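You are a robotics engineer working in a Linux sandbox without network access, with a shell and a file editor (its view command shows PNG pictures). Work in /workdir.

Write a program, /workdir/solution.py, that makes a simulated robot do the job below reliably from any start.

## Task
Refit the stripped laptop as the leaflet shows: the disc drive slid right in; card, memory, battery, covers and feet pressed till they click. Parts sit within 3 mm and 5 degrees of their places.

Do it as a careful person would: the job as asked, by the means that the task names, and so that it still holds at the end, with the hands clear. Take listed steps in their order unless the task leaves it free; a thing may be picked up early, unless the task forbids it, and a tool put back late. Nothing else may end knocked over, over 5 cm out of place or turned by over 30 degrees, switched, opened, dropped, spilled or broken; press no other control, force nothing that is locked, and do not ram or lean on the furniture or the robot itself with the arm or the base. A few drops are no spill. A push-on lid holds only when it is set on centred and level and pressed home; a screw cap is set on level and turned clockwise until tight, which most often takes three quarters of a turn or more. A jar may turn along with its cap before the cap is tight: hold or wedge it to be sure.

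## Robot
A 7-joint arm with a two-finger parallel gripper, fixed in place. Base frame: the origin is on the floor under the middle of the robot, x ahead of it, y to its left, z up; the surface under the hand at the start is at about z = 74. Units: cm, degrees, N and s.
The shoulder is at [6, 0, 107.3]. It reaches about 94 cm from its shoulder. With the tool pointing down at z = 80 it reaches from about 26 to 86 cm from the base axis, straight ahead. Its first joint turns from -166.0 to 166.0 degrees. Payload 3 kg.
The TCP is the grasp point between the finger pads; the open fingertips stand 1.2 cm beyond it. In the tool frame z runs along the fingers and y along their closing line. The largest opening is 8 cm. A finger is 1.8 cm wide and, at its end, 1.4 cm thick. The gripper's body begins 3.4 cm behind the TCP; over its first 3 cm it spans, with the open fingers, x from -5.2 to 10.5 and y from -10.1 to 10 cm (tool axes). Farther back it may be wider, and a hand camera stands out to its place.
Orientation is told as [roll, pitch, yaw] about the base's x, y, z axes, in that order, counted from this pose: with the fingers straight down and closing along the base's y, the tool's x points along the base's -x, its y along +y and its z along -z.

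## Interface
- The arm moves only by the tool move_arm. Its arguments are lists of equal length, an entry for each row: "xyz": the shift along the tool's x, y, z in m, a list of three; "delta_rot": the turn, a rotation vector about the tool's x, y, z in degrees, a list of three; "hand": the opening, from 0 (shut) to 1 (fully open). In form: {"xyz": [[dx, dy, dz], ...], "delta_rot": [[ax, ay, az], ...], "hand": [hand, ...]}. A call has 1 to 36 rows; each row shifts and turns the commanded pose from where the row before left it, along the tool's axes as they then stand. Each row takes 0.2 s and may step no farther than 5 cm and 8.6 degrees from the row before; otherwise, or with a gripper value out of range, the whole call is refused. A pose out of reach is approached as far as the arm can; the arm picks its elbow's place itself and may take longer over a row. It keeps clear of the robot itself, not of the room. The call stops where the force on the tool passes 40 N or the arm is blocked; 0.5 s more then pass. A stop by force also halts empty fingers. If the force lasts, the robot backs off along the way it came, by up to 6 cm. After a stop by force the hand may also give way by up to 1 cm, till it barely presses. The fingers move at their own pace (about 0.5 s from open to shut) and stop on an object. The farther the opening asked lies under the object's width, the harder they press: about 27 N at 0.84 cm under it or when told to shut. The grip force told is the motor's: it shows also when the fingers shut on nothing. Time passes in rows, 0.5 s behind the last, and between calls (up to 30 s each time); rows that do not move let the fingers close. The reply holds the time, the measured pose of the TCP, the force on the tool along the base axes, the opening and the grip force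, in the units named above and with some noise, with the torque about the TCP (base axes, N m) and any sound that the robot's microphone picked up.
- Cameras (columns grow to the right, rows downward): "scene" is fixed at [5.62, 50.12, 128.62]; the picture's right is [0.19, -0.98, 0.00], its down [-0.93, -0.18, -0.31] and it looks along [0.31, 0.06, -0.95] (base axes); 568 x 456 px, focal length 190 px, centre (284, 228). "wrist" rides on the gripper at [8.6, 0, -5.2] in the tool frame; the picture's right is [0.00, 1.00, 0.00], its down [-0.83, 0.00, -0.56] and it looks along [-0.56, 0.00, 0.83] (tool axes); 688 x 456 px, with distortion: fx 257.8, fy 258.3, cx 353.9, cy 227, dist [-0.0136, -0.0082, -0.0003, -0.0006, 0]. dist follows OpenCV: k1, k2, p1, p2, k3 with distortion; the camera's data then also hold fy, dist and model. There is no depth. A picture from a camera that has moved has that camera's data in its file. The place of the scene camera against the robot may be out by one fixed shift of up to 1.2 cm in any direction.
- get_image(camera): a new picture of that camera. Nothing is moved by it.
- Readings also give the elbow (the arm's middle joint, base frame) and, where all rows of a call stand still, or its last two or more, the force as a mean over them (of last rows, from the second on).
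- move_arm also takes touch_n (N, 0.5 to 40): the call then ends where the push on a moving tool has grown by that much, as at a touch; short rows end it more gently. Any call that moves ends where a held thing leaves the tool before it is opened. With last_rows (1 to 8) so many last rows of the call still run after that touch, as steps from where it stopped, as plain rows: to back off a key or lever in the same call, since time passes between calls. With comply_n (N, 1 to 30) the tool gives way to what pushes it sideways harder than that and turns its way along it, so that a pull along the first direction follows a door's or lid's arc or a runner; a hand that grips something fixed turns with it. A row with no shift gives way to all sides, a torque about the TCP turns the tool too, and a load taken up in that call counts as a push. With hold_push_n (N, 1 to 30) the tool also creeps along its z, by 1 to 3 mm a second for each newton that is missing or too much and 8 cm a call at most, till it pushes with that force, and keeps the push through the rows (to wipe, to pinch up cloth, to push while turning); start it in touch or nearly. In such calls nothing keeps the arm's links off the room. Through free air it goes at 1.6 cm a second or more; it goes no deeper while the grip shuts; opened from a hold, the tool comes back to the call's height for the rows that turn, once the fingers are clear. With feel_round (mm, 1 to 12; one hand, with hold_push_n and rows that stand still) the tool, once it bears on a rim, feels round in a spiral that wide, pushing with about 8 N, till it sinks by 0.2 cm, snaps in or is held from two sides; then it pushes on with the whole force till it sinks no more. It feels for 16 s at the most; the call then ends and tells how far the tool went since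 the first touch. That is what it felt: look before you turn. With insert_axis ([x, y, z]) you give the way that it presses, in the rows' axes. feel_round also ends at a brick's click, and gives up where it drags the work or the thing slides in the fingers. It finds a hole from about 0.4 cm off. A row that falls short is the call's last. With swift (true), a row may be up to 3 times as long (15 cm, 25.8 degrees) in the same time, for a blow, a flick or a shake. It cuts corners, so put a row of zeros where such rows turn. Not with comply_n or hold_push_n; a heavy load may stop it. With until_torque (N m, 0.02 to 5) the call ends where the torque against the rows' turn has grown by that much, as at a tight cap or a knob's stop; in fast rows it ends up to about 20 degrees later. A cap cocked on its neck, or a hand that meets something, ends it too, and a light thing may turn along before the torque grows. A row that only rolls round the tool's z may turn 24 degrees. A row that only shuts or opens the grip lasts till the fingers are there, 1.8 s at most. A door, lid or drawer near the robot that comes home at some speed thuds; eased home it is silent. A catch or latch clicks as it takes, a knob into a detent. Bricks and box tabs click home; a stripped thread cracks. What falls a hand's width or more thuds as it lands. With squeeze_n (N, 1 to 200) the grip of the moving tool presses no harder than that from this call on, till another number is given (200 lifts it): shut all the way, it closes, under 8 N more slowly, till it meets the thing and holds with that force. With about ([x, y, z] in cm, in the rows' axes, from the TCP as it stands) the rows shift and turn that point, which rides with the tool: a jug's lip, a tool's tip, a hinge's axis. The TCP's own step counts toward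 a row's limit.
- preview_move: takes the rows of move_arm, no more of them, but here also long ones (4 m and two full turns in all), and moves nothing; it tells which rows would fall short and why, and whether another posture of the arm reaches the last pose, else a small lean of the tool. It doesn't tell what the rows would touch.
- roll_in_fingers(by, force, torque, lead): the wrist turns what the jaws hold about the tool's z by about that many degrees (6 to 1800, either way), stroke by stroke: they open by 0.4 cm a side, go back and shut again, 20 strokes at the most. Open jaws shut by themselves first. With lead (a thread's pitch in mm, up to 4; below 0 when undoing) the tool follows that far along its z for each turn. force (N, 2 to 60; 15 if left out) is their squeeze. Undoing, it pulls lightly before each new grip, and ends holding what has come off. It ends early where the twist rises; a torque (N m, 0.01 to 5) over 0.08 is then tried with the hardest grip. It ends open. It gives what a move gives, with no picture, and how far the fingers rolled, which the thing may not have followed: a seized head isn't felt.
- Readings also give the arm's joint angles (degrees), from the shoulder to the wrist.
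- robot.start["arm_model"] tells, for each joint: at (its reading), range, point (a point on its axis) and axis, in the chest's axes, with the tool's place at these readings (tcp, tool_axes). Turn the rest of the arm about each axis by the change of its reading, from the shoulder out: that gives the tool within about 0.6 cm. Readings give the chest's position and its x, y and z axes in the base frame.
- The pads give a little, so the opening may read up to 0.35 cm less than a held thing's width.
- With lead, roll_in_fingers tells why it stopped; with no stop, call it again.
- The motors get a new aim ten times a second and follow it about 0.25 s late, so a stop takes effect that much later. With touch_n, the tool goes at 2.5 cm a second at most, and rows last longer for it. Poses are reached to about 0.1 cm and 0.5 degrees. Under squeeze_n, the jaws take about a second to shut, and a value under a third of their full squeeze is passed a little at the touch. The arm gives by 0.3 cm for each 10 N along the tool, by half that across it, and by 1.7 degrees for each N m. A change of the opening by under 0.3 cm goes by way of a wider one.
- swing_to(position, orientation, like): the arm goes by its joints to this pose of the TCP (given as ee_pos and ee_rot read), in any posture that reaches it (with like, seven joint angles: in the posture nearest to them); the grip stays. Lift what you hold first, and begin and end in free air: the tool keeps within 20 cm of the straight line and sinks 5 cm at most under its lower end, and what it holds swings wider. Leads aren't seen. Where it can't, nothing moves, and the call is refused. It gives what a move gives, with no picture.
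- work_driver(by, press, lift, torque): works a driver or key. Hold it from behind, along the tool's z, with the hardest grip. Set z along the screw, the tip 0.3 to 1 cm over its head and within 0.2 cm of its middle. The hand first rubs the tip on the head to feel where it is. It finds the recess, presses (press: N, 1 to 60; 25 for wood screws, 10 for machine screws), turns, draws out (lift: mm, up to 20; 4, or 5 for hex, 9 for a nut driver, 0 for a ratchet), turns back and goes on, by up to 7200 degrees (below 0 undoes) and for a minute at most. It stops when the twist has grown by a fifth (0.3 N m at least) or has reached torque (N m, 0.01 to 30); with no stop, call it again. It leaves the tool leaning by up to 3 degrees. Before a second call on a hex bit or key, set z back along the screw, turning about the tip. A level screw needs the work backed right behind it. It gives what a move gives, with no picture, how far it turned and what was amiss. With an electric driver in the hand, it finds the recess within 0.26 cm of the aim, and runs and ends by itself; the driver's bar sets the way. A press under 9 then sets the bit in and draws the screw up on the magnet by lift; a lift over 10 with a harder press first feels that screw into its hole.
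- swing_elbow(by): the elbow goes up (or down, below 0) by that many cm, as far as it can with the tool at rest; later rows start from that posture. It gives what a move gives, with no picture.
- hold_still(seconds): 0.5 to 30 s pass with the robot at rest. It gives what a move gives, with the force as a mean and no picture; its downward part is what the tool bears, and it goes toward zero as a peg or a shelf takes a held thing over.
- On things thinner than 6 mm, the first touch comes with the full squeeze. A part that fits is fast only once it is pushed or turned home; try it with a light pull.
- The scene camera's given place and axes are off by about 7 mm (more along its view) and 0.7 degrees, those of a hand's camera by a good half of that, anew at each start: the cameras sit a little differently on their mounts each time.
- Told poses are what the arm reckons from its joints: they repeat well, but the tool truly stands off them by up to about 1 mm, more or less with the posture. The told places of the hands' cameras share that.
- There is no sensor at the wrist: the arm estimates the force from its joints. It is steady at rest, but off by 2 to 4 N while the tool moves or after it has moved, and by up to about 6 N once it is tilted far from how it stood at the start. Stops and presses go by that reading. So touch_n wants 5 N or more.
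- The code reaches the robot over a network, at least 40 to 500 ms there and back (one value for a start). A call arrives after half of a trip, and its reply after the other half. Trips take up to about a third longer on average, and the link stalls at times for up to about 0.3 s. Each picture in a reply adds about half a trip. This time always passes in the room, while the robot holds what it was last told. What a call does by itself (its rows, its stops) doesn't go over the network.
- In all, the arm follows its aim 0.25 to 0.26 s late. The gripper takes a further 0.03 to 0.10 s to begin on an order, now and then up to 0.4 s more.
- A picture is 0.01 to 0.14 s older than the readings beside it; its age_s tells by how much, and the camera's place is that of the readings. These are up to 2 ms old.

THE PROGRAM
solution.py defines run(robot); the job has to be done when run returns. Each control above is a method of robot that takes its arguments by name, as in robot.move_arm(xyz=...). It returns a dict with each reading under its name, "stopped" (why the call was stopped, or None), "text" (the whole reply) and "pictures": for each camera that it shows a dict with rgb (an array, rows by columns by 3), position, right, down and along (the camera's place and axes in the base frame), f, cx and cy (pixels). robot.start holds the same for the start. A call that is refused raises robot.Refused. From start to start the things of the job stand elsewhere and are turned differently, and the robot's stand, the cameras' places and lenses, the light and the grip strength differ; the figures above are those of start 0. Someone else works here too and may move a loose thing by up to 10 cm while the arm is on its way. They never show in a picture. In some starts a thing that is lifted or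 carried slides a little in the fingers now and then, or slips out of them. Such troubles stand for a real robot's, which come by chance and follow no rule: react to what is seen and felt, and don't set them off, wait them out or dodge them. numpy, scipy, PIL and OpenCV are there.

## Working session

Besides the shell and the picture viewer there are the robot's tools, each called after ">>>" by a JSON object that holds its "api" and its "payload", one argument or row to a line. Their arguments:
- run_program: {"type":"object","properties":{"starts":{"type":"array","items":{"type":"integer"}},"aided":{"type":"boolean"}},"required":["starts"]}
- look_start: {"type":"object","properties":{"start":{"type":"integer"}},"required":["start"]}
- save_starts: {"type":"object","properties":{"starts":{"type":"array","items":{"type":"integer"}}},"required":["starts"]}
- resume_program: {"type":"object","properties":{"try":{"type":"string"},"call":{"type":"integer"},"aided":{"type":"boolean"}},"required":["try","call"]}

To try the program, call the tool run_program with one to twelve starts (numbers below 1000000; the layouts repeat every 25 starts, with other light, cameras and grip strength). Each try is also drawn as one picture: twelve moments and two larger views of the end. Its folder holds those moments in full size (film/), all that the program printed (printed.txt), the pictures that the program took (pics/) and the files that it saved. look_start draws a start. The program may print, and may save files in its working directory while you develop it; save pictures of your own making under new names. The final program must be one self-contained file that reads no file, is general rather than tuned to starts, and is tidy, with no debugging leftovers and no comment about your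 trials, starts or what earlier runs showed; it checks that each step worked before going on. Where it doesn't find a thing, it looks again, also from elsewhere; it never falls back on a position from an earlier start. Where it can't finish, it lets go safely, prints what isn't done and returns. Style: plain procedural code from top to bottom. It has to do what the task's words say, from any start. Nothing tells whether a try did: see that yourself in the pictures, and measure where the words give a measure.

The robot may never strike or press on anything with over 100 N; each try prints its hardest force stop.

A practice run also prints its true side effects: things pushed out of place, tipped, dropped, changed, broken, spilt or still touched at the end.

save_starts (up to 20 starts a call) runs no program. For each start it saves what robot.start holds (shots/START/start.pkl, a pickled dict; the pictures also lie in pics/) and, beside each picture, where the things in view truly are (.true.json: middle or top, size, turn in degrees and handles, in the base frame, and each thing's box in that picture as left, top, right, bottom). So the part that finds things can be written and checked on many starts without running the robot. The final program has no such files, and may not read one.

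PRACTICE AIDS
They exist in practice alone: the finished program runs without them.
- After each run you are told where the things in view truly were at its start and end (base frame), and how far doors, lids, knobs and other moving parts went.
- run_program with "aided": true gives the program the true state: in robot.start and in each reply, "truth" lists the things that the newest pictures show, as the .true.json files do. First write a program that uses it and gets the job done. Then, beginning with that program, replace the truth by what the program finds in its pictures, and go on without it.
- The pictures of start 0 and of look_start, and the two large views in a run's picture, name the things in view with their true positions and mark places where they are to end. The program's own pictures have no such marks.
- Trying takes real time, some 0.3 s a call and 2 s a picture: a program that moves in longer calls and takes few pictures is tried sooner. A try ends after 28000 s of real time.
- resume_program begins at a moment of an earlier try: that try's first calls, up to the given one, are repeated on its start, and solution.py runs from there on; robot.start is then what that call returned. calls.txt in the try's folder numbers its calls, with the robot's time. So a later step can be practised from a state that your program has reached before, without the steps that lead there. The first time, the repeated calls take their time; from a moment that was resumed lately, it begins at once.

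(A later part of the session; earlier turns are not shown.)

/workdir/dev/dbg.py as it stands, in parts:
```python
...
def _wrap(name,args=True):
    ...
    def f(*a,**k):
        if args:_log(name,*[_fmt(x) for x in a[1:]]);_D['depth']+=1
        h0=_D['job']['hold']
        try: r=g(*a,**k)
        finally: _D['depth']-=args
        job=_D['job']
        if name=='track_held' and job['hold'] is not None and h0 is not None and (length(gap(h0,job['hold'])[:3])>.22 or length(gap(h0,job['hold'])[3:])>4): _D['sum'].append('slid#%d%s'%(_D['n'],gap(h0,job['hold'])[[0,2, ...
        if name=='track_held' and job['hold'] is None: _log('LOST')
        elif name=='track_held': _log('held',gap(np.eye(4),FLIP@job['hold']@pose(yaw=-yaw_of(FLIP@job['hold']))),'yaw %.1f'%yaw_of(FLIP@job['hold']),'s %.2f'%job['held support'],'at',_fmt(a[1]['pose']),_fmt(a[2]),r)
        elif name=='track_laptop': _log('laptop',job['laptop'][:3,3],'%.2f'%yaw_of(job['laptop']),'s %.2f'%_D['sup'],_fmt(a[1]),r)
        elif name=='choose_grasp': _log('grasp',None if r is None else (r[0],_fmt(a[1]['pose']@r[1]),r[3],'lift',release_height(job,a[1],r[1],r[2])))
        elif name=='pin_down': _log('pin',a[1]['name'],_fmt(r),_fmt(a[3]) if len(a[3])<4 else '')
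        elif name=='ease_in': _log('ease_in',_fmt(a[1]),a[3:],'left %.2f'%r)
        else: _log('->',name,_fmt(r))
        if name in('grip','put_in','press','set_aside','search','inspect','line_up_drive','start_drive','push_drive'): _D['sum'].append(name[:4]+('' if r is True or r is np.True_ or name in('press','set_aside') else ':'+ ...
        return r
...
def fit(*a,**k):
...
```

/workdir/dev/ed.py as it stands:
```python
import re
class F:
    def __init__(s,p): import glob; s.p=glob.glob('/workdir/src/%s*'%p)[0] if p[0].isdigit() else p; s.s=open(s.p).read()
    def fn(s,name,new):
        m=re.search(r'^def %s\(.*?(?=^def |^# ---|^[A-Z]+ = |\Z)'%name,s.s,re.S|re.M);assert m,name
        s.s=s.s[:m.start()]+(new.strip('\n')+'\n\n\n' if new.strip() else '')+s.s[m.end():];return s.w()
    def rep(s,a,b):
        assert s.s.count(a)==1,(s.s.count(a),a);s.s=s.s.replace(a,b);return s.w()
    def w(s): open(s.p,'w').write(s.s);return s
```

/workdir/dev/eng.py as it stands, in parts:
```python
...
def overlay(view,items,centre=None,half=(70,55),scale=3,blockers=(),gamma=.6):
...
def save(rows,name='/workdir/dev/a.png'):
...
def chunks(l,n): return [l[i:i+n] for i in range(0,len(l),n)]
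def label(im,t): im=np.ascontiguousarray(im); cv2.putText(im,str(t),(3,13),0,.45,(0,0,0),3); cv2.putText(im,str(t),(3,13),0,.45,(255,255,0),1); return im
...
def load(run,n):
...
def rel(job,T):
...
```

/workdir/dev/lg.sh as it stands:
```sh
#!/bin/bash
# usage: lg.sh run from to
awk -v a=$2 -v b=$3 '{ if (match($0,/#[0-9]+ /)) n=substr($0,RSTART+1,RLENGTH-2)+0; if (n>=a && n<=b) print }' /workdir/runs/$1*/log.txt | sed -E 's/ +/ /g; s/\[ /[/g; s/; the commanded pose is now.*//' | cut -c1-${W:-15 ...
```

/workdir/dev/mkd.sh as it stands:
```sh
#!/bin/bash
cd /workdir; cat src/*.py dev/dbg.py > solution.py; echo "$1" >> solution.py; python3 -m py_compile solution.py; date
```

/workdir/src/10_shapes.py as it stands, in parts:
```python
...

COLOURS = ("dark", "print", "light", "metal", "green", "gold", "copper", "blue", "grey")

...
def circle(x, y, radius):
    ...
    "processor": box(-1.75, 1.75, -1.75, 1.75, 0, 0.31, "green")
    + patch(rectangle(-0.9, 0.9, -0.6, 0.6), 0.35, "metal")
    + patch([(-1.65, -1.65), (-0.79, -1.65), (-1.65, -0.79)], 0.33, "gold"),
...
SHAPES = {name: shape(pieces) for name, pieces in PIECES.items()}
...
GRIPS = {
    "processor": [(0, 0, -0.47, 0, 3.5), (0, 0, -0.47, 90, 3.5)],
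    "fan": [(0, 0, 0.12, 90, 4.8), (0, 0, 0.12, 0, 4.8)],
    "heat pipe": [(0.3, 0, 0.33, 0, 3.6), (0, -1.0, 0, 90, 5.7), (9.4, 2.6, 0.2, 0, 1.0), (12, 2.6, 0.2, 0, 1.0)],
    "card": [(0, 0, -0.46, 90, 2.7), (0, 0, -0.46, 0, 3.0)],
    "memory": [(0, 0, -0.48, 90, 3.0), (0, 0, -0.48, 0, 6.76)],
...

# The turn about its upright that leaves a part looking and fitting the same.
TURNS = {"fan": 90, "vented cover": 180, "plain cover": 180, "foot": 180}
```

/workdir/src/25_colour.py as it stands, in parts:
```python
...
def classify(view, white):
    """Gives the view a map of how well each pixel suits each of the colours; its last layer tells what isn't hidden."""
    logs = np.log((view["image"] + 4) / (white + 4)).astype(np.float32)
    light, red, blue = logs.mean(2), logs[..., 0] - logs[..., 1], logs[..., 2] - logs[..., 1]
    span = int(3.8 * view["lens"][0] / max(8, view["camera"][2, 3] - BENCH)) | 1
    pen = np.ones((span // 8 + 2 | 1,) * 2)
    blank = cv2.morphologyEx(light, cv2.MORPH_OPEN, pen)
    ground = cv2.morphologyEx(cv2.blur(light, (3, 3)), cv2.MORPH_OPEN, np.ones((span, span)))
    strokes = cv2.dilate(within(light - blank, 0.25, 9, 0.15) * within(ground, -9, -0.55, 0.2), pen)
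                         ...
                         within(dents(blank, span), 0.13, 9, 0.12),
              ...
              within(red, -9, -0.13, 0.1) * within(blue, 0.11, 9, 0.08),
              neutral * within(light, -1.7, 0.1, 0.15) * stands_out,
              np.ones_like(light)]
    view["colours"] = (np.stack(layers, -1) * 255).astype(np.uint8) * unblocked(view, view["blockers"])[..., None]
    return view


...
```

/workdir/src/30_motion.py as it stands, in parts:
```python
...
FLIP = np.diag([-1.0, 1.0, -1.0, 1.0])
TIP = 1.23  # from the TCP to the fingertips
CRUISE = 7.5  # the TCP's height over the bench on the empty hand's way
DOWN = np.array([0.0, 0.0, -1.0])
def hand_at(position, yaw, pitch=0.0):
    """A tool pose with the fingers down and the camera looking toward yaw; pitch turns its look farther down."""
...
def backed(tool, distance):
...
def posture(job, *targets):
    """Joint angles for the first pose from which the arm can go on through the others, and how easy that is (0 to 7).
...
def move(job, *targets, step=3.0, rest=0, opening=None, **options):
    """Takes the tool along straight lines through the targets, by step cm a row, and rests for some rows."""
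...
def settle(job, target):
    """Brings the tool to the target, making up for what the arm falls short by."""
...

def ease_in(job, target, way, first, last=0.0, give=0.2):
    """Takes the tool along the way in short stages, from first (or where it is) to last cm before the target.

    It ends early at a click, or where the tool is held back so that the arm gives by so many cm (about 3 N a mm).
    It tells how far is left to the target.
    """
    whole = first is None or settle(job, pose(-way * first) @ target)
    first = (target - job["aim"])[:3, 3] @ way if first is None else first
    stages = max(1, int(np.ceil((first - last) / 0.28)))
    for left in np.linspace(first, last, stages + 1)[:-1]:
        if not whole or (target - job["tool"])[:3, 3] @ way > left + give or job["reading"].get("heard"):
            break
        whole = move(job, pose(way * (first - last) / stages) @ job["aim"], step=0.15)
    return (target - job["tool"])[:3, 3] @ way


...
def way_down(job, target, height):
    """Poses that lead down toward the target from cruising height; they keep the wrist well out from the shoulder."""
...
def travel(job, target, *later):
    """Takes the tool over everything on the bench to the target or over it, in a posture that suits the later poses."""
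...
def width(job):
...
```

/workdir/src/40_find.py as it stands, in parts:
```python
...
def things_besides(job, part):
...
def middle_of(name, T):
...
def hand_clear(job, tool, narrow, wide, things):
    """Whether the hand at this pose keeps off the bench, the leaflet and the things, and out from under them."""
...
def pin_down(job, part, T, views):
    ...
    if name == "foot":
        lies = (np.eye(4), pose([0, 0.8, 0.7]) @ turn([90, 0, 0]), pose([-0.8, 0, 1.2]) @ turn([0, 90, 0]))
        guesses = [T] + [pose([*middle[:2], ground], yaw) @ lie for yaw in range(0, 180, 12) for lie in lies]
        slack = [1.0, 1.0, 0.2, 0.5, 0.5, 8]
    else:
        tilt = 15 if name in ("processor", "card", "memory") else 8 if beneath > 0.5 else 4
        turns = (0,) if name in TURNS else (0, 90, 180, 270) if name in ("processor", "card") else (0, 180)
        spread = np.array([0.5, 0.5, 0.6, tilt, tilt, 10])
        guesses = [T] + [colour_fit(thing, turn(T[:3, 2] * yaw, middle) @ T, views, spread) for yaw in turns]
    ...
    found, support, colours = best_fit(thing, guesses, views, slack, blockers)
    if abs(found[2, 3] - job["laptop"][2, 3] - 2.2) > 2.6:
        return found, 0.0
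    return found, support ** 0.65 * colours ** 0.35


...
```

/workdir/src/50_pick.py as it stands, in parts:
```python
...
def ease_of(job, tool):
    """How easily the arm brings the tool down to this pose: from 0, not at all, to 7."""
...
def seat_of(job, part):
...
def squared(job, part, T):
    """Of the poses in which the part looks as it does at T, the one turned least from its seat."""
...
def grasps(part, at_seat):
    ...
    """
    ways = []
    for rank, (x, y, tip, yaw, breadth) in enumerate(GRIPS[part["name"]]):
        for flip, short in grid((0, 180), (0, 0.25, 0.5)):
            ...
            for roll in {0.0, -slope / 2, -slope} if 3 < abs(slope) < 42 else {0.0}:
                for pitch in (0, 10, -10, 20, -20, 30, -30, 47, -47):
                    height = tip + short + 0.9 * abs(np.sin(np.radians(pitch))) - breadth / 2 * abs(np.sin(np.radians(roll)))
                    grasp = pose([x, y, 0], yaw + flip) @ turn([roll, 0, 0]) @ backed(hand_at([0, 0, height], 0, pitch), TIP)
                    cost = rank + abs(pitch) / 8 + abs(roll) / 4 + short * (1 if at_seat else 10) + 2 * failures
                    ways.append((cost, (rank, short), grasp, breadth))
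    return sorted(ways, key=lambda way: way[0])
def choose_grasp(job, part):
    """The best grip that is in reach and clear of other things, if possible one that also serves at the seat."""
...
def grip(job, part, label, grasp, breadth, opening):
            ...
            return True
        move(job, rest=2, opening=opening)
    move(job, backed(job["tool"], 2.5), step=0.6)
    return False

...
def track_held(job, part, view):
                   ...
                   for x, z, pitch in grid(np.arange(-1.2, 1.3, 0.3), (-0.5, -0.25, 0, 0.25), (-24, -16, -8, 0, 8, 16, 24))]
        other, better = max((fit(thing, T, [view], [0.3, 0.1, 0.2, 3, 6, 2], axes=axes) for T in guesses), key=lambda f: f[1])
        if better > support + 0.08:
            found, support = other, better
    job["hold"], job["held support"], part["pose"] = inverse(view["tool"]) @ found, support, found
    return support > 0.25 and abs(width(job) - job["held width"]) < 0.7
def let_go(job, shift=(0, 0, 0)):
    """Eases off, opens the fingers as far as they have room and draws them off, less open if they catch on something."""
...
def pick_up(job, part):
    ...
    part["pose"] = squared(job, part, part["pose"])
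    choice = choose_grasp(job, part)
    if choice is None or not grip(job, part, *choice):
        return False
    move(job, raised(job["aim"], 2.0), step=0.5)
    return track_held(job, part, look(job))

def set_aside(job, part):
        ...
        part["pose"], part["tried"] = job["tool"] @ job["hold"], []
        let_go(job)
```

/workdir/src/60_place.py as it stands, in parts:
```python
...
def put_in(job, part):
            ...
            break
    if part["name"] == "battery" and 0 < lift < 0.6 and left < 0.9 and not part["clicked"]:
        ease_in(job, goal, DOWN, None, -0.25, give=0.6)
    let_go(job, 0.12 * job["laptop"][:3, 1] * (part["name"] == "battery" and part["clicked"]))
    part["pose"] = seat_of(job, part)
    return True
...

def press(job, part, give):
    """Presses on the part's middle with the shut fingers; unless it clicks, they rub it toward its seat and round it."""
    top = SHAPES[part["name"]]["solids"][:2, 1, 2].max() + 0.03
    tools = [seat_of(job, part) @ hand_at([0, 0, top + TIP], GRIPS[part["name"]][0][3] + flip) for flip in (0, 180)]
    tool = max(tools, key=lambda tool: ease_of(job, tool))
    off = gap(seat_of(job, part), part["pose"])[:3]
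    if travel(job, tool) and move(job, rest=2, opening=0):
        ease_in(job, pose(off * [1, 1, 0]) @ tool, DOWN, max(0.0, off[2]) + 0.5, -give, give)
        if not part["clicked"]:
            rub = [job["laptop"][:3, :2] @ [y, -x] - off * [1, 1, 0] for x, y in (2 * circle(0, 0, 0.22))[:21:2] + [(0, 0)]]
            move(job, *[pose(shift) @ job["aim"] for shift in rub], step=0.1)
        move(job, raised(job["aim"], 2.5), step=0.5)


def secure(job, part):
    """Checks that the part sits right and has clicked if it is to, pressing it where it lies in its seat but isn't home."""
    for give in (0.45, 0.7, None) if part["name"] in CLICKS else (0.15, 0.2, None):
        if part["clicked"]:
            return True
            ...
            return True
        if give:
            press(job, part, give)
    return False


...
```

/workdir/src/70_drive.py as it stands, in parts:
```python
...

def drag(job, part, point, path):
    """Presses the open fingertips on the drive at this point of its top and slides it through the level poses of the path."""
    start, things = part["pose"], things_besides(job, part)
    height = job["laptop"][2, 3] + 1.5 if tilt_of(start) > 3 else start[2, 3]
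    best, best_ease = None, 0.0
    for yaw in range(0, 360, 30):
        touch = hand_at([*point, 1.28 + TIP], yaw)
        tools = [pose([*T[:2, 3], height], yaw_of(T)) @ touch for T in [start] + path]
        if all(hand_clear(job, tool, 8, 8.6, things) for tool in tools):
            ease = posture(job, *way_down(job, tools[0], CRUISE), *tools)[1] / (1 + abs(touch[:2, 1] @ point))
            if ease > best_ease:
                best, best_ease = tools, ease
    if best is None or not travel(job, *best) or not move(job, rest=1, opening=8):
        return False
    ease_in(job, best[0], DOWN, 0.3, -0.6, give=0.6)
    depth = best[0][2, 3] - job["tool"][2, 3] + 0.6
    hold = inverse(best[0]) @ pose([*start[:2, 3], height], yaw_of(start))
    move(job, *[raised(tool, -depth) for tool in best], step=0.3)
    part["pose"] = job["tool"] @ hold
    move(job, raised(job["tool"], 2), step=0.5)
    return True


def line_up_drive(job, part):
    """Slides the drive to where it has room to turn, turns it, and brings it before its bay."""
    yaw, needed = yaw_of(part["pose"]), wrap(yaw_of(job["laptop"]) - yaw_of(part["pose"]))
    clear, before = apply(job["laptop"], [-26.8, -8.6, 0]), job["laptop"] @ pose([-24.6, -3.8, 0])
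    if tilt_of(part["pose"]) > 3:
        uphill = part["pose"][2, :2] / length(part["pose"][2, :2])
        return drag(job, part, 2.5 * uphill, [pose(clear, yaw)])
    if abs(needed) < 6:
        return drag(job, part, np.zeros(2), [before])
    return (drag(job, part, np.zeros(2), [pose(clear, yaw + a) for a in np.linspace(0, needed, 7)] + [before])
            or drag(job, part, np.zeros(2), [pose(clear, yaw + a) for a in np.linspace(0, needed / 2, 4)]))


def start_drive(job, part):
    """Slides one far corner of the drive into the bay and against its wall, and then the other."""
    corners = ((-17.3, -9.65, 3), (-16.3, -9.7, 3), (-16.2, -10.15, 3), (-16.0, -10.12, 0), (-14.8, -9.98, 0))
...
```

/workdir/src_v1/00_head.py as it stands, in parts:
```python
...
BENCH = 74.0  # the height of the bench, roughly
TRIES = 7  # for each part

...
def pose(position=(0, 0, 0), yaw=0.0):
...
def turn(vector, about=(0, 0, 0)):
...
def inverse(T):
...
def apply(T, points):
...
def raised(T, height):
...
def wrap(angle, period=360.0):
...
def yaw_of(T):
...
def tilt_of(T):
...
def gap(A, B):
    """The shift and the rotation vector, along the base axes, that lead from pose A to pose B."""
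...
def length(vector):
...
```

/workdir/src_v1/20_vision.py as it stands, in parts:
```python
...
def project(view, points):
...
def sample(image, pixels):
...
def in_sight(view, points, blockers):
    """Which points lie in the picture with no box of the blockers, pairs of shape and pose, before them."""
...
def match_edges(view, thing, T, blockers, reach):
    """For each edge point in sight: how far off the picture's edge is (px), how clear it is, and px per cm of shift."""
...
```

```bash
cd /workdir && python3 - <<'E'
exec(open('dev/ed.py').read())
F('00').rep("TRIES = 7","TRIES = 8")
f=F('40')
f.rep('''        guesses = [T] + [pose([*middle[:2], ground], yaw) @ lie for yaw in range(0, 180, 12) for lie in lies]
''','''        guesses = [pose([*middle[:2], ground], yaw) @ lie for yaw in range(0, 180, 12) for lie in lies]
        guesses += [T] * int(0.1 < middle[2] - ground < 2.6)
''')
f.rep('''        turns = (0,) if name in TURNS else (0, 90, 180, 270) if name in ("processor", "card") else (0, 180)
''','''        turns = range(0, TURNS.get(name, 360), {"processor": 90, "card": 90, "drive": 45}.get(name, 180))
''')
f.rep('''    if abs(found[2, 3] - job["laptop"][2, 3] - 2.2) > 2.6:
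''','''    if name == "foot" and found[:3, 2] @ T[:3, 2] < -0.5:
        found = found @ FOOT_OVER
    if abs(middle_of(name, found)[2] - job["laptop"][2, 3] - 2.6) > 2.8:
''')
F('10').rep('''# The turn about its upright''','''# A foot looks the same upside down, but doesn't click then.
FOOT_OVER = turn([180, 0, 0], [0, 0, 0.8])

# The turn about its upright''')
f=F('50')
f.rep('''                for pitch in (0, 10, -10, 20, -20, 30, -30, 47, -47):
                    height = tip + short + 0.9 * abs(np.sin(np.radians(pitch))) - breadth / 2 * abs(np.sin(np.radians(roll)))
                    grasp = pose([x, y, 0], yaw + flip) @ turn([roll, 0, 0]) @ backed(hand_at([0, 0, height], 0, pitch), TIP)
''','''                for pitch in (47, -47) if inverted else (0, 10, -10, 20, -20, 30, -30, 47, -47):
                    height = tip + short + 0.9 * abs(np.sin(np.radians(pitch))) - breadth / 2 * abs(np.sin(np.radians(roll)))
                    grasp = pose([x, y, 0], yaw + flip) @ turn([roll, 0, 0]) @ backed(hand_at([0, 0, height], 0, pitch), TIP)
''')
f.rep('''ways.append((cost, (rank, short), grasp, breadth))''','''ways.append((cost, (rank, short), FOOT_OVER @ grasp if inverted else grasp, breadth))''')
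f.rep('''    ways = []
''','''    ways, inverted = [], part["name"] == "foot" and tilt_of(part["pose"]) > 135
''')
f.rep('''short * (1 if at_seat else 10)''','''short * (1 if at_seat and not inverted else 10)''')
f.rep('''        other, better = max((fit(thing, T, [view], [0.3, 0.1, 0.2, 3, 6, 2], axes=axes) for T in guesses), key=lambda f: f[1])
        if better > support + 0.08:
            found, support = other, better
''','''        fits = [fit(thing, T, [view], [0.3, 0.1, 0.2, 3, 6, 2], axes=axes) for T in guesses]
        gains = [better - support - 0.012 * length(gap(found, other)[3:]) for other, better in fits]
        if max(gains) > 0.08:
            found, support = fits[np.argmax(gains)]
''')
f.fn('let_go','''def let_go(job):
    """Eases off, opens the fingers a little and draws them off the part."""
    if job["aim"][2, 3] < job["tool"][2, 3] - 0.15:
        move(job, raised(job["aim"], job["tool"][2, 3] - job["aim"][2, 3] - 0.08), step=0.3)
    move(job, rest=2, opening=width(job) + 0.52)
    move(job, backed(job["aim"], 2.2), step=0.4)
    job["hold"] = None
''')
f.rep('''        move(job, rest=2, opening=opening)
    move(job, backed(job["tool"], 2.5), step=0.6)
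''','''        if width(job) < 0.2 and label in part["tried"][:-1]:
            part["not at"].append(middle_of(part["name"], found))
            part["pose"] = None
        move(job, rest=2, opening=opening)
    move(job, backed(job["tool"], 2.5), step=0.6)
''')
f.rep('''if width(job) < 0.2 and label in part["tried"][:-1]:''','''if width(job) < 0.2 and len(part["tried"]) > 1:''')
f=F('60')
f.rep('''    if part["name"] == "battery" and 0 < lift < 0.6 and left < 0.9 and not part["clicked"]:
        ease_in(job, goal, DOWN, None, -0.25, give=0.6)
    let_go(job, 0.12 * job["laptop"][:3, 1] * (part["name"] == "battery" and part["clicked"]))
''','''    let_go(job)
''')
f.fn('press','''def press(job, part, give):
    """Presses on the part's middle with the shut fingers; till it clicks, they rub it toward its seat and round it.

    A battery that lies right down without a click has missed its catch, and is drawn back to where it can be gripped.
    """
    top = SHAPES[part["name"]]["solids"][:2, 1, 2].max() + 0.03
    tools = [seat_of(job, part) @ hand_at([0, 0, top + TIP], GRIPS[part["name"]][0][3] + flip) for flip in (0, 180)]
    tool = max(tools, key=lambda tool: ease_of(job, tool))
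    off = gap(seat_of(job, part), part["pose"])[:3]
    rub = [(0, 1.1)] if part["name"] == "battery" and off[2] < 0.2 else [(0, 0), *circle(0, 0, 0.25)[::4], (0, 0)]
    if travel(job, tool) and move(job, rest=2, opening=0):
        ease_in(job, pose(off * [1, 1, 0]) @ tool, DOWN, max(0.0, off[2]) + 0.5, -give, give)
        for shift in rub:
            if not part["clicked"]:
                depth = tool[2, 3] - job["tool"][2, 3] + min(give, 0.5)
                move(job, pose(job["laptop"][:3, :2] @ shift) @ raised(tool, -depth), step=0.1)
        move(job, job["tool"], raised(job["tool"], 2.5), step=0.5)
''')
f.rep('''        if give:
            press(job, part, give)
    return False
''','''        if part["name"] == "foot" and give != 0.45 and off[2] < 0.12:
            part["pose"] = part["pose"] @ FOOT_OVER
            return False
        if give:
            press(job, part, give)
    return False
''')
F('30').fn('ease_in','''def ease_in(job, target, way, first, last=0.0, give=0.2):
    """Takes the tool along the way in short stages, from first to last cm before the target.

    It ends early at a click, or where the tool is held back so that the arm gives by so many cm (about 3 N a mm).
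    It tells how far is left to the target.
    """
    whole = settle(job, pose(-way * first) @ target)
    stages = max(1, int(np.ceil((first - last) / 0.28)))
    for left in np.linspace(first, last, stages + 1)[:-1]:
        if not whole or (target - job["tool"])[:3, 3] @ way > left + give or job["reading"].get("heard"):
            break
        whole = move(job, pose(way * (first - last) / stages) @ job["aim"], step=0.15)
    return (target - job["tool"])[:3, 3] @ way
''')
f=F('70')
f.fn('drag','''def drag(job, part, point, path):
    """Presses the open fingertips on the drive at this point of its top and slides it through the level poses of the path."""
    start, things = part["pose"], things_besides(job, part)
    height = job["laptop"][2, 3] + 1.5 if tilt_of(start) > 3 else start[2, 3]
    levels = [pose([*T[:2, 3], height], yaw_of(T)) for T in [start] + path]
    best, best_ease = None, 0.0
    for yaw in range(0, 360, 30):
        touch = pose([*point, 1.28], yaw) @ turn([0, 3, 0]) @ hand_at([-0.7, 0, TIP], 0)
        tools = [T @ touch for T in levels[:-1:1 + len(levels) // 8] + levels[-1:]]
        if all(hand_clear(job, tool, 8, 8.6, things) for tool in tools):
            ease = posture(job, *way_down(job, tools[0], CRUISE), *tools)[1] / (1 + abs(touch[:2, 1] @ point))
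            if ease > best_ease:
                best, best_ease, hold = tools, ease, inverse(touch)
    if best is None or not travel(job, *best) or not move(job, rest=1, opening=8):
        return False
    ease_in(job, best[0], DOWN, 0.3, -0.6, give=0.5)
    way = [raised(T @ inverse(hold), job["tool"][2, 3] - best[0][2, 3] - 0.55) for T in levels]
    for _ in range(6):
        if move(job, *way, step=0.45):
            break
        way = way[np.argmin([length(gap(job["tool"], tool)) for tool in way]):]
    part["pose"] = job["tool"] @ hold
    move(job, raised(job["tool"], 2), step=0.5)
    return True
''')
f.fn('line_up_drive','''def line_up_drive(job, part):
    """Slides the drive to where it has room to turn, turns it, and brings it before its bay.

    It turns while it slides round in small loops, for its stand then hardly resists the turn.
    """
    yaw = wrap(yaw_of(part["pose"]) - yaw_of(job["laptop"]))
    clear, before = job["laptop"] @ pose([-27.3, -9.0, 0]), job["laptop"] @ pose([-24.6, -3.8, 0])
    if tilt_of(part["pose"]) > 3:
        uphill = part["pose"][2, :2] / length(part["pose"][2, :2])
        return drag(job, part, 2.5 * uphill, [clear @ pose(yaw=yaw)])
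    if abs(yaw) < 6:
        return drag(job, part, np.zeros(2), [before])
    loops = [clear @ pose([0.6 * np.cos(a / 4.5), 1.2 * np.sin(a / 4.5), 0], a) for a in np.linspace(yaw, 0, int(abs(yaw) / 3) + 2)]
    return drag(job, part, np.zeros(2), loops + [before]) or drag(job, part, np.zeros(2), loops[:len(loops) // 2])
''')
E
python3 dev/fp.py 024_start19 0 31 35 38 | cut -c1-400
```

```text
processor False 2s [ 38.5 -12.6   0.4  82.5] 0.41 => None
processor True 6s [ 38.3 -12.4   1.1  77.9] 0.42 [ 37.8 -12.4   3.6  -2.4] 0.46 [23.4 -3.4  2.9 45.4] 0.26 [ 26.2 -15.    4.6 -89.3] 0.25 [ 25.5 -12.5   1.3   2.3] 0.47 => [ 25.45 -12.47   1.28   1.4   31.92   2.29]
```

```bash
cd /workdir && cat > dev/t1.py <<'E'
exec(open('/workdir/dev/eng.py').read())
for n in (31,35,38,41,44):
    v=load('024_start19',n);job=v['job']
    T=job['laptop']@pose([25.45,-12.47,1.28],2.29)@turn([1.4,31.9,0])
    th=SHAPES['processor']
    if not in_sight(v,T[None,:3,3],[]).all(): continue
    L=np.log((v['image']+4)/(job['white']+4));F=np.stack([L.mean(2),L[...,0]-L[...,1],L[...,2]-L[...,1]],-1)
    print(n,'%.2f'%fit(th,T,[v],[.1,.1,.1,1,1,1])[1],[(COLOURS[c],round(float(sample(v['colours'][...,c],project(v,apply(T,p))[None]).mean()/255),2),sample(F,project(v,apply(T,p))[None])[0].mean(0).round(2).tolist()) for p,c,w in th['spots']])
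E
python3 dev/t1.py | sed -E 's/([0-9]\.[0-9]{2})[0-9]+/\1/g';  grep -A13 "^parts" runs/024_start19/log.txt
```

```text
31 0.63 [('green', 0.1, [-0.68, -0.31, 0.14]), ('metal', 0.0, [-1.02, -0.38, 0.14]), ('green', 0.63, [-0.91, -0.41, -0.11]), ('gold', 0.3, [-0.75, -0.18, -0.43])]
35 0.73 [('green', 0.0, [-0.81, -0.28, 0.21]), ('metal', 0.0, [-1.10, 0.0, -0.01]), ('green', 0.94, [-1.19, -0.47, -0.34]), ('gold', 1.0, [-0.5, 0.15, -1.01])]
parts 
   processor None 
   fan [ 31.73 -11.87   1.38   2.86  -0.33 -93.61] 
   heat pipe [-36.53  14.62   1.32  -0.06   0.31   0.1 ] 
   card [ 38.72 -12.65   1.45  -0.06  -2.54  -2.41] 
   memory [24.   -2.78  1.29  0.   -0.21  0.03] 
   memory [ 29.67  -0.02   1.27 -17.    -1.11  13.38] 
   disk [38.19 -2.77  1.36 -0.36 -0.07 90.07] 
   drive [-34.07  -8.01   1.25   7.9    0.34 -94.34] 
   vented cover [-28.19   6.23   1.33  -0.38   0.28   0.01] 
   plain cover [30.07 12.23  1.34 -0.06 -0.2  -0.54] 
   battery [-48.87  -8.24   0.26  -2.4    0.69 111.26] 
   foot None 
   foot None
```

```bash
cd /workdir && python3 - <<'E'
exec(open('dev/ed.py').read())
F('10').rep('''"blue", "grey")''','''"blue", "grey", "colourless")''')
F('10').rep('''0.35, "metal")''','''0.35, "colourless")''')
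F('25').rep('''* stands_out,
''','''* stands_out,
              neutral,
''')
E
python3 dev/sur.py 024_start19 024_start0 024_start17 024_start6 023_start4 023_start17; dev/mkd.sh "LIMIT=3000;GO_ON=False;VERBOSE=False;ONLY=[7,10,11,12]"
```

```text
024_start19 47s
024_start0 37s
024_start17 33s
024_start6 56s
023_start4 37s
023_start17 30s
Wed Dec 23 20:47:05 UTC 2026
```

>>> {"api": "run_program", "payload": {
  "starts": [0,6],
  "aided": true
}}

```text
start 0: the program ran to its end; ended at 536 s after 308 calls; force stops 0; side effects: none; picture: runs/025_start0/film.png
truly, at the start (base frame, cm): laptop processor middle [29.7, 22.6, 75.5], turned -56.0 degrees; heat pipe middle [9.5, 80.6, 75.9], turned -45.0 degrees; laptop fan middle [34.5, 16.8, 75.8], turned -45.0 degrees; small solid-state disk middle [45.9, 18.7, 75.7], turned 45.0 degrees; slim disc drive middle [-4.0, 62.6, 76.2], turned -45.0 degrees; wireless card middle [40.7, 12.2, 75.3], turned -48.0 degrees; laptop memory stick middle [36.0, 29.2, 75.4], turned -57.0 degrees; laptop memory stick middle [40.8, 25.2, 75.4], turned -33.0 degrees; long battery pack middle [-15.9, 78.2, 75.2], turned 130.0 degrees; vented bay cover middle [5.2, 72.0, 75.8], turned -49.0 degrees; plain bay cover middle [51.4, 35.6, 75.8], turned -45.0 degrees; push-in foot middle [59.0, 57.1, 74.8], turned 179.0 degrees; push-in foot middle [37.5, 5.7, 74.7], turned -64.0 degrees; stripped laptop middle [20.9, 47.7, 75.6], turned -45.0 degrees
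truly, at the end (base frame, cm): laptop processor middle [29.7, 22.6, 75.5], turned -56.0 degrees; heat pipe middle [9.5, 80.6, 75.9], turned -45.0 degrees; laptop fan middle [34.5, 16.8, 75.8], turned -45.0 degrees; small solid-state disk middle [45.9, 18.7, 75.7], turned 45.0 degrees; slim disc drive middle [10.9, 52.6, 76.1], turned -45.0 degrees; laptop memory stick middle [36.0, 29.2, 75.4], turned -57.0 degrees; laptop memory stick middle [40.8, 25.2, 75.4], turned -33.0 degrees; long battery pack middle [27.3, 54.1, 76.3], turned -45.0 degrees; vented bay cover middle [5.8, 72.4, 75.8], turned -44.0 degrees; plain bay cover middle [51.4, 35.6, 75.8], turned -45.0 degrees; push-in foot middle [36.6, 44.4, 77.5], turned 135.0 degrees; stripped laptop middle [20.9, 47.7, 75.6], turned -45.0 degrees; leaflet middle [42.2, 77.5, 87.3], turned -45.0 degrees
10 battery 109 OK grip put_ grip put_ insp:0,0.04,0.57,-0.31,0.09,-0.06 snap pres
12 foot 251 FAILED
fitted 3 clicks 2 calls 308 t 535.0 real 364 L [20.83 47.75 74.04] -44.85

start 6: the program ran to its end; ended at 522 s after 299 calls; force stops 0; side effects: none; picture: runs/025_start6/film.png
truly, at the start (base frame, cm): laptop processor middle [43.6, 14.9, 75.5], turned -52.0 degrees; heat pipe middle [23.7, 73.6, 75.9], turned -45.0 degrees; laptop fan middle [48.6, 9.8, 75.8], turned -45.0 degrees; small solid-state disk middle [60.0, 11.7, 75.7], turned 45.0 degrees; slim disc drive middle [9.3, 51.9, 76.2], turned 144.0 degrees; wireless card middle [54.4, 5.0, 75.5], turned -52.0 degrees; laptop memory stick middle [49.9, 21.5, 75.4], turned -50.0 degrees; laptop memory stick middle [56.2, 19.9, 75.3], turned -32.0 degrees; long battery pack middle [-6.6, 72.2, 74.9], turned 54.0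 degrees; vented bay cover middle [19.4, 65.0, 75.8], turned -45.0 degrees; plain bay cover middle [65.5, 28.5, 75.8], turned -45.0 degrees; push-in foot middle [67.9, 15.0, 75.1], turned 106.0 degrees; push-in foot middle [66.3, 6.8, 74.8], turned -67.0 degrees; stripped laptop middle [35.0, 40.7, 75.6], turned -45.0 degrees
truly, at the end (base frame, cm): laptop processor middle [43.6, 14.9, 75.5], turned -52.0 degrees; heat pipe middle [23.7, 73.6, 75.9], turned -45.0 degrees; laptop fan middle [48.6, 9.8, 75.8], turned -45.0 degrees; small solid-state disk middle [60.0, 11.7, 75.7], turned 45.0 degrees; slim disc drive middle [25.1, 45.5, 76.1], turned -45.0 degrees; wireless card middle [54.4, 5.0, 75.5], turned -52.0 degrees; laptop memory stick middle [49.9, 21.5, 75.4], turned -50.0 degrees; laptop memory stick middle [56.2, 19.9, 75.3], turned -32.0 degrees; long battery pack middle [41.4, 47.0, 76.4], turned -45.0 degrees; vented bay cover middle [20.4, 65.6, 75.8], turned -47.0 degrees; plain bay cover middle [65.5, 28.5, 75.8], turned -45.0 degrees; push-in foot middle [50.8, 37.3, 77.5], turned -45.0 degrees; stripped laptop middle [35.0, 40.6, 75.6], turned -45.0 degrees; leaflet middle [54.0, 69.4, 87.3], turned -37.0 degrees
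10 battery 139 OK grip put_ grip put_ insp:-0,-0.04,0.59,0.09,-0.26,-0.05 snap pres
fitted 4 clicks 3 calls 299 t 521.1 real 391 L [35.06 40.69 74.04] -44.76
```

```bash
cd /workdir && cat > dev/mv.py <<'E'
# usage: mv.py run word : when did the true pose of the thing change
import pickle,glob,re,sys
run,word=sys.argv[1:3];last={}
for n in sorted(int(re.findall(r'v(\d+)',f)[-1]) for f in glob.glob(f'/workdir/runs/{run}*/v*.pkl')):
    d=pickle.load(open(glob.glob(f'/workdir/runs/{run}*/v{n}.pkl')[0],'rb'))
    for t in d['truth'] or []:
        k=(tuple(t['centre']),t['yaw'],t.get('tilt'))
        if word in t['name']: last.setdefault(k,[n,n])[1]=n
print(*['%s:%s'%(v,k) for k,v in last.items()],sep='\n')
E
python3 dev/mv.py 025_start0 vented; python3 dev/mv.py 025_start6 vented;  W=135 dev/lg.sh 025_start0 251 268 | grep -v " mo "; W=125 dev/lg.sh 025_start6 36 139 | grep "pin\|drive"| grep -v "^ *->\|locate"
```

```text
[2, 44]:((5.2, 72.0, 75.8), -49.0, 0)
[57, 66]:((5.5, 72.2, 75.8), -46.0, 0)
[79, 308]:((5.8, 72.4, 75.8), -44.0, 0)
[2, 43]:((19.4, 65.0, 75.8), -45.0, 0)
[61, 70]:((20.3, 65.5, 75.8), -49.0, 0)
[83, 92]:((20.4, 65.5, 75.8), -48.0, 0)
[105, 299]:((20.4, 65.6, 75.8), -47.0, 0)
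-> put_in True
===== 12 foot call 251
locate foot
 pin foot ([41.21 -18.82 0.58 89.96 0.29 162.69],0.66) (v259,v262)
-> locate True
grasp None
locate foot
 pin foot ([41.18 -18.85 0.69 90.07 -0.07 160.74],0.65) (v265,v268)
-> locate True
grasp None
locate foot
 pin drive ([-26.19 -10.19 1.5 0.22 0.11 -170.92],0.73) (v40,v43)
line_up_drive drive
 pin drive ([-24.86 -4.3 1.5 -0.06 -0. -13.44],0.79) (v61,v64)
line_up_drive drive
 pin drive ([-24.66 -3.18 1.49 -0.13 -0.03 -1.95],0.78) (v83,v86)
start_drive drive
 pin drive ([-21.69 -3.51 1.43 0.07 0.53 -0.75],0.75) (v105,v108)
push_drive drive
```

```bash
cd /workdir && cat > dev/t1.py <<'E'
exec(open('/workdir/dev/eng.py').read())
v=load('025_start0',265);job=v['job'];part=job['parts'][12]
P=part['pose'].copy()
for yaw in(0,45,90,135):
  for F in(np.eye(4),FOOT_OVER):
    part['pose']=squared(job,part,turn([0,0,yaw],middle_of('foot',P))@P@F);t=time.time();c=choose_grasp(job,part)
    print(yaw,part['pose'][:3,2],None if c is None else (c[0],rel(job,part['pose']@c[1]@FLIP),c[3]),'%.1fs'%(time.time()-t))
E
python3 dev/t1.py
```

```text
0 [0.88 0.47 0.  ] None 0.1s
0 [-0.88 -0.47 -0.  ] ((0, np.float64(0.0)), array([  41.05,  -19.32,    1.48,    0.2 ,   43.04, -107.06]), 4.2) 0.7s
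45 [0.29 0.96 0.  ] None 0.1s
45 [-0.29 -0.96 -0.  ] ((0, np.float64(0.0)), array([ 42.05, -19.23,   1.48,   0.2 ,  43.04, -62.06]), 4.2) 0.4s
90 [-0.47  0.88  0.  ] None 0.1s
90 [ 0.47 -0.88 -0.  ] ((0, np.float64(0.0)), array([ 42.7 , -18.45,   1.48,   0.2 ,  43.04, -17.06]), 4.2) 0.4s
135 [-0.96  0.29  0.  ] None 0.1s
135 [ 0.96 -0.29 -0.  ] ((0, np.float64(0.0)), array([ 42.61, -17.45,   1.48,   0.2 ,  43.04,  27.94]), 4.2) 0.4s
```

```bash
cd /workdir && python3 - <<'E'
exec(open('dev/ed.py').read())
F('50').rep('''    choice = choose_grasp(job, part)
''','''    choice = choose_grasp(job, part)
    if choice is None and part["name"] == "foot" and tilt_of(part["pose"]) > 45:
        part["pose"] = part["pose"] @ FOOT_OVER
        choice = choose_grasp(job, part)
''')
E
dev/mkd.sh "LIMIT=3000;GO_ON=False;VERBOSE=False"
```

```text
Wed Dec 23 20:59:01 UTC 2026
```

>>> {"api": "run_program", "payload": {
  "starts": [0,19,3,16],
  "aided": true
}}

```text
start 0: the program ran to its end; ended at 1868 s after 964 calls; force stops 0; side effects: none; picture: runs/026_start0/film.png
truly, at the start (base frame, cm): laptop processor middle [29.7, 22.6, 75.5], turned -56.0 degrees; heat pipe middle [9.5, 80.6, 75.9], turned -45.0 degrees; laptop fan middle [34.5, 16.8, 75.8], turned -45.0 degrees; small solid-state disk middle [45.9, 18.7, 75.7], turned 45.0 degrees; slim disc drive middle [-4.0, 62.6, 76.2], turned -45.0 degrees; wireless card middle [40.7, 12.2, 75.3], turned -48.0 degrees; laptop memory stick middle [36.0, 29.2, 75.4], turned -57.0 degrees; laptop memory stick middle [40.8, 25.2, 75.4], turned -33.0 degrees; long battery pack middle [-15.9, 78.2, 75.2], turned 130.0 degrees; vented bay cover middle [5.2, 72.0, 75.8], turned -49.0 degrees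; plain bay cover middle [51.4, 35.6, 75.8], turned -45.0 degrees; push-in foot middle [59.0, 57.1, 74.8], turned 179.0 degrees; push-in foot middle [37.5, 5.7, 74.7], turned -64.0 degrees; stripped laptop middle [20.9, 47.7, 75.6], turned -45.0 degrees
truly, at the end (base frame, cm): slim disc drive middle [10.8, 52.8, 76.1], turned -45.0 degrees; long battery pack middle [27.2, 54.2, 76.5], turned -45.0 degrees; vented bay cover middle [26.2, 44.0, 77.5], turned -45.0 degrees; plain bay cover middle [20.4, 38.2, 77.5], turned -45.0 degrees; push-in foot middle [36.5, 44.4, 77.5], turned 135.0 degrees; push-in foot middle [13.5, 54.5, 78.0], turned -135.0 degrees; stripped laptop middle [20.7, 47.8, 75.6], turned -45.0 degrees; leaflet middle [42.2, 77.5, 87.3], turned -45.0 degrees
10 battery 460 OK grip put_ grip put_ insp:0,0,0.6,-0.24,-0.01,-0.18 snap pres
12 foot 602 FAILED grip put_:False set_ sear sear sear sear sear sear sear sear sear sear sear
fitted 12 clicks 7 calls 964 t 1867.3 real 1537 L [20.71 47.86 74.05] -45.06

start 19: the program ran to its end; ended at 1004 s after 707 calls; force stops 0; side effects: none; picture: runs/026_start19/film.png
truly, at the start (base frame, cm): laptop processor middle [44.2, 20.9, 75.3], turned -43.0 degrees; heat pipe middle [23.7, 80.6, 75.9], turned -45.0 degrees; laptop fan middle [49.0, 16.9, 75.8], turned -49.0 degrees; small solid-state disk middle [60.0, 18.7, 75.7], turned 45.0 degrees; slim disc drive middle [5.2, 66.2, 75.9], turned -139.0 degrees; wireless card middle [53.4, 11.4, 75.5], turned -47.0 degrees; laptop memory stick middle [50.0, 28.8, 75.4], turned -45.0 degrees; laptop memory stick middle [56.0, 26.7, 75.4], turned -32.0 degrees; long battery pack middle [-5.4, 76.6, 75.1], turned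 66.0 degrees; vented bay cover middle [19.4, 72.1, 75.8], turned -45.0 degrees; plain bay cover middle [64.9, 35.1, 75.8], turned -45.0 degrees; push-in foot middle [74.5, 22.2, 74.8], turned -173.0 degrees; push-in foot middle [53.8, 35.5, 75.1], turned 74.0 degrees
truly, at the end (base frame, cm): slim disc drive middle [24.8, 52.8, 76.1], turned -45.0 degrees; long battery pack middle [41.1, 54.2, 76.4], turned -45.0 degrees; vented bay cover middle [40.3, 44.1, 77.5], turned -45.0 degrees; plain bay cover middle [34.4, 38.3, 77.5], turned -45.0 degrees; push-in foot middle [31.5, 63.7, 77.5], turned 135.0 degrees; push-in foot middle [50.5, 44.5, 77.5], turned 134.0 degrees; stripped laptop middle [34.8, 47.9, 75.6], turned -45.0 degrees; leaflet middle [61.0, 74.6, 87.3], turned -47.0 degrees
2 heat pipe 112 OK grip:False grip:False grip put_ insp:0.36,0.11,0.69,2.4,3.2,-0.56 pres insp:0.1,0.07,0.06,0.4,-0.08,-0.15
10 battery 545 OK grip put_ grip put_ insp:0,0.07,0.7,5.6,0.19,0.12 snap pres
fitted 13 clicks 8 calls 707 t 1003.4 real 930 L [34.78 47.91 74.05] -45.11

start 3: the program ran to its end; ended at 1800 s after 921 calls; force stops 0; side effects: none; picture: runs/026_start3/film.png
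truly, at the start (base frame, cm): laptop processor middle [46.8, 25.2, 74.5], turned -43.0 degrees; heat pipe middle [23.7, 80.6, 75.9], turned -45.0 degrees; laptop fan middle [48.6, 16.8, 75.8], turned -45.0 degrees; small solid-state disk middle [60.2, 18.8, 75.7], turned 44.0 degrees; slim disc drive middle [10.2, 62.6, 76.2], turned -45.0 degrees; wireless card middle [53.0, 12.3, 75.2], turned -45.0 degrees; laptop memory stick middle [51.5, 31.0, 75.4], turned -40.0 degrees; laptop memory stick middle [56.8, 27.2, 75.2], turned -40.0 degrees; long battery pack middle [5.5, 78.0, 75.2], turned 51.0 degrees; vented bay cover middle [18.9, 71.3, 75.8], turned -44.0 degrees; plain bay cover middle [65.5, 35.6, 75.8], turned -45.0 degrees; push-in foot middle [72.1, 46.0, 74.8], turned 136.0 degrees; push-in foot middle [36.9, 25.4, 74.8], turned 56.0 degrees; stripped laptop middle [35.0, 47.7, 75.6], turned -45.0 degrees
truly, at the end (base frame, cm): slim disc drive middle [24.9, 52.8, 76.1], turned -45.0 degrees; long battery pack middle [41.3, 54.3, 76.4], turned -45.0 degrees; vented bay cover middle [40.4, 44.0, 77.5], turned -45.0 degrees; plain bay cover middle [34.5, 38.3, 77.5], turned -45.0 degrees; push-in foot middle [27.6, 54.2, 77.9], turned -135.0 degrees; push-in foot middle [36.9, 25.4, 74.8], turned 56.0 degrees; stripped laptop middle [34.9, 47.9, 75.6], turned -45.0 degrees; leaflet middle [59.4, 74.7, 87.3], turned -50.0 degrees
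2 heat pipe 118 OK grip:False grip put_ insp:0.32,-0.08,0.67,-2.7,2,-0.06 pres insp:0.05,0.08,0.04,0.85,-0.15,-0.24
10 battery 498 OK grip put_ grip put_ insp:0.01,0,0.6,-0.44,0.19,0.01 snap pres
11 foot 584 FAILED grip put_:False set_ sear sear sear sear sear sear sear sear sear sear sear
fitted 11 clicks 6 calls 921 t 1799.9 real 1624 L [34.88 47.81 74.02] -45.06

start 16: the program ran to its end; ended at 1002 s after 708 calls; force stops 0; side effects: none; picture: runs/026_start16/film.png
truly, at the start (base frame, cm): laptop processor middle [35.3, -10.0, 74.5], turned -88.0 degrees; heat pipe middle [58.7, 45.3, 75.9], turned -90.0 degrees; laptop fan middle [31.3, -17.5, 75.8], turned -90.0 degrees; small solid-state disk middle [40.7, -24.2, 75.7], turned 0.0 degrees; slim disc drive middle [36.5, 42.1, 76.2], turned -90.0 degrees; wireless card middle [30.9, -23.7, 75.2], turned -89.0 degrees; laptop memory stick middle [42.4, -10.2, 75.4], turned -92.0 degrees; laptop memory stick middle [40.1, -16.4, 75.4], turned -96.0 degrees; long battery pack middle [44.7, 65.2, 74.9], turned 0.0 degrees; vented bay cover middle [49.7, 42.2, 75.8], turned -90.0 degrees; plain bay cover middle [56.5, -16.2, 75.8], turned -90.0 degrees; push-in foot middle [63.6, 20.3, 74.8], turned -32.0 degrees; push-in foot middle [49.0, -19.8, 75.1], turned -176.0 degrees; stripped laptop middle [43.5, 14.0, 75.6], turned -90.0 degrees
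truly, at the end (base frame, cm): slim disc drive middle [39.9, 24.7, 76.1], turned -90.0 degrees; long battery pack middle [52.6, 14.1, 76.3], turned -90.0 degrees; vented bay cover middle [44.6, 7.5, 77.5], turned -90.0 degrees; plain bay cover middle [36.4, 7.6, 77.5], turned -90.0 degrees; push-in foot middle [52.2, 0.6, 77.5], turned -92.0 degrees; push-in foot middle [52.3, 27.6, 77.5], turned -89.0 degrees; stripped laptop middle [43.4, 14.1, 75.6], turned -90.0 degrees; leaflet middle [78.1, 13.4, 87.3], turned -93.0 degrees
2 heat pipe 132 OK grip SLIP#150 sear grip put_ insp:-0.07,-0,0.05,1.3,0.05,-0.31
10 battery 521 OK grip put_ grip put_ insp:0.01,0.02,0.69,-0.57,-1.7,0.23 snap pres
11 foot 610 OK grip slid#638[0.07, -0.08, 3.95] put_ insp:-0.01,0.09,0.09,4.4,0.98,-1.5 snap pres
12 foot 661 OK grip slid#679[-0.43, 0.2, -6.83] slid#685[0.41, -0.2, 9.32] put_ insp:-0.01,0.06,0.09,1.6,-0.75,0.62 snap pres
fitted 13 clicks 8 calls 708 t 1002.0 real 857 L [43.47 14.18 74.09] -90.26
```

```bash
cd /workdir && W=135 dev/lg.sh 026_start3 584 640 | grep -v " mo \|locate" | head -14; W=135 dev/lg.sh 026_start0 602 650 | grep -v " mo \|locate" | head -13 | tail -7; W=135 dev/lg.sh 026_start16 610 700 | grep "held\|pin\|grasp\|ease"
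```

```text
-> press None
===== 11 foot call 584
 pin foot ([27.69 24.38 0.69 90.22 0.13 -178.99],0.71) (v589,v594)
grasp None
grasp ((0, np.float64(0.0)), '[27.7 23.87 1.59 0.09 42.78 -88.87]', 4.2, 'lift', None)
grip foot (0,0.00) [8.57 -57.82 -71.91 -0. -47. -44.94] 2.40 4.20
 -> refit ([27.59 25.9 0.68 89.78 -0.13 1.13],0.67)
 ease_in [27.63 23.79 1.59 0.09 42.78 -88.92] (np.float64(0.8),) left 0.08
-> grip True
held [-0.82 -0.01 -2.19 -0.11 45.19 0. ] yaw 90.1 s 0.53 at [27.51 25.87 2.68 88.18 -0.43 1.5 ] v612 True
put_in foot
-> put_in False
set_aside foot
 ease_in [-10.49 -0.49 5.5 0.1 -37.19 -0.09] (0.55,) left 0.05
 ease_in [42.04 -16.65 1.48 -0.23 43.13 72.22] (np.float64(0.8),) left 0.34
-> grip True
held [-0.91 -0.04 -2.44 0.3 48.35 -0. ] yaw -90.7 s 0.62 at [41.45 -18.68 2.7 -91.19 -0.79 -18.47] v626 True
put_in foot
-> put_in False
set_aside foot
 ease_in [-10.69 -0.46 5.71 -0.28 -40.35 0.71] (0.55,) left 0.02
 pin foot ([-6.2 20.01 0.06 0.2 0.41 -123.61],0.65) (v615,v620)
grasp ((1, np.float64(0.0)), '[-6.33 19.82 2.05 -0.21 -10.41 56.41]', 3.2, 'lift', np.float64(0.0))
 ease_in [-6.39 19.8 2.04 -0.21 -10.41 56.56] (np.float64(0.8),) left 0.03
held [-0.18 0.01 -2.03 0.1 12.04 0. ] yaw -0.0 s 0.65 at [-6.32 19.99 2.05 -0.21 1.54 56.47] v632 True
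 held [-0.17 -0. -2.02 0.13 12.79 0. ] yaw -0.1 s 0.57 at [13.55 8.77 5.36 0. 0.74 -0.16] v636 True
 held [-0.24 0.04 -1.94 1.32 16.74 0. ] yaw -0.5 s 0.58 at [13.41 8.82 3.69 1.1 4.01 -0.42] v638 True
 ease_in [13.17 8.8 4.65 -1.32 -16.74 0.46] (0.8, np.float64(0.08)) left 0.14
 pin foot ([13.5 8.81 2.81 0.09 0.01 -2.12],0.61) (v651,v654)
 ease_in [13.49 8.89 5.52 0. 0. 90. ] (np.float64(0.592740797288215), -0.45, 0.45) left -0.03
 pin foot ([33.9 5.7 0.22 0.06 -0.27 96.12],0.64) (v664,v667)
grasp ((0, np.float64(0.0)), '[33.91 5.7 2.07 0.27 0.06 6.12]', 4.2, 'lift', np.float64(0.0))
 ease_in [33.94 5.68 2.07 0.27 0.06 6. ] (np.float64(0.8),) left 0.03
held [0.41 -0.07 -2.08 -4.58 -6.98 -0. ] yaw -87.8 s 0.50 at [34.36 5.67 1.96 6.66 -4.51 -81.7 ] v679 True
 held [0.4 -0.03 -2.08 -4.63 -6.55 0. ] yaw -87.5 s 0.65 at [-13.52 8.86 5.71 -0.44 0.12 0.31] v683 True
 held [-0.01 -0.07 -1.88 -5.33 2.69 0. ] yaw -86.5 s 0.73 at [-13.49 8.37 3.87 -9.14 0.1 1.64] v685 True
 ease_in [-13.4 8.72 4.6 5.33 -2.69 86.45] (0.8, np.float64(0.2)) left 0.33
 pin foot ([-13.51 8.83 2.82 0.2 -0.15 0.79],0.63) (v695,v698)
```

```bash
cd /workdir && cat > dev/t1.py <<'E'
exec(open('/workdir/dev/eng.py').read())
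out=[]
for run,n in (('026_start16',632),('026_start16',636),('026_start16',638),('026_start16',679)):
    v=load(run,n);job=v['job'];T=v['tool']@job['hold'];th=SHAPES['foot']
    F,s=fit(th,T,[v],[0.15,0.08,0.04,0.4,2,1],axes=v['tool'][:3,:3])
    P,g,o,c,seen=match_edges(v,th,F,[],1.5)
    print(n,width(job),'%.2f'%s,gap(job['hold'],inverse(v['tool'])@F),[(int(l),int((th['lines'][seen]==l).sum()),round(float(c[th['lines'][seen]==l].mean()),2),round(float(o[th['lines'][seen]==l].mean()),1)) for l in np.unique(th['lines'][seen])])
    out.append(label(overlay(v,[(th,F)],middle_of('foot',T),half=(48,48),scale=3.3),n))
save(chunks(out,4))
E
python3 dev/t1.py
```

```text
632 1.33 0.65 [ 0.04  0.01  0.01 -0.01  1.95  0.02] [(0, 1, 0.87, 1.4), (1, 6, 1.0, 0.4), (3, 6, 0.88, -0.2), (6, 1, 0.86, -0.4), (7, 6, 0.99, 0.9), (8, 7, 0.97, -0.2), (11, 7, 0.96, 1.1)]
636 1.33 0.57 [-0.   -0.01 -0.   -0.02  0.75  0.02] [(1, 6, 0.99, 0.2), (3, 6, 0.55, -0.2), (6, 1, 0.74, -1.7), (7, 6, 0.54, -0.2), (8, 7, 0.95, -0.1), (11, 7, 0.82, 1.0)]
638 1.33 0.42 [ 0.02  0.02 -0.   -0.02 -0.5   0.12] [(0, 1, 0.82, 1.6), (1, 6, 0.99, -0.0), (3, 6, 0.29, -0.4), (6, 1, 0.98, -0.8), (7, 6, 0.2, -0.3), (8, 7, 0.44, -0.2), (11, 7, 0.88, 0.7)]
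679 2.54 0.28 [ 0.03  0.    0.    0.02 -0.08 -0.09] [(0, 11, 0.54, -0.2), (1, 6, 0.65, -0.1), (2, 11, 0.68, -0.2), (3, 6, 0.82, 0.2), (4, 11, 0.55, 0.2), (8, 7, 0.33, -0.2), (9, 7, 0.47, -1.5)]
```

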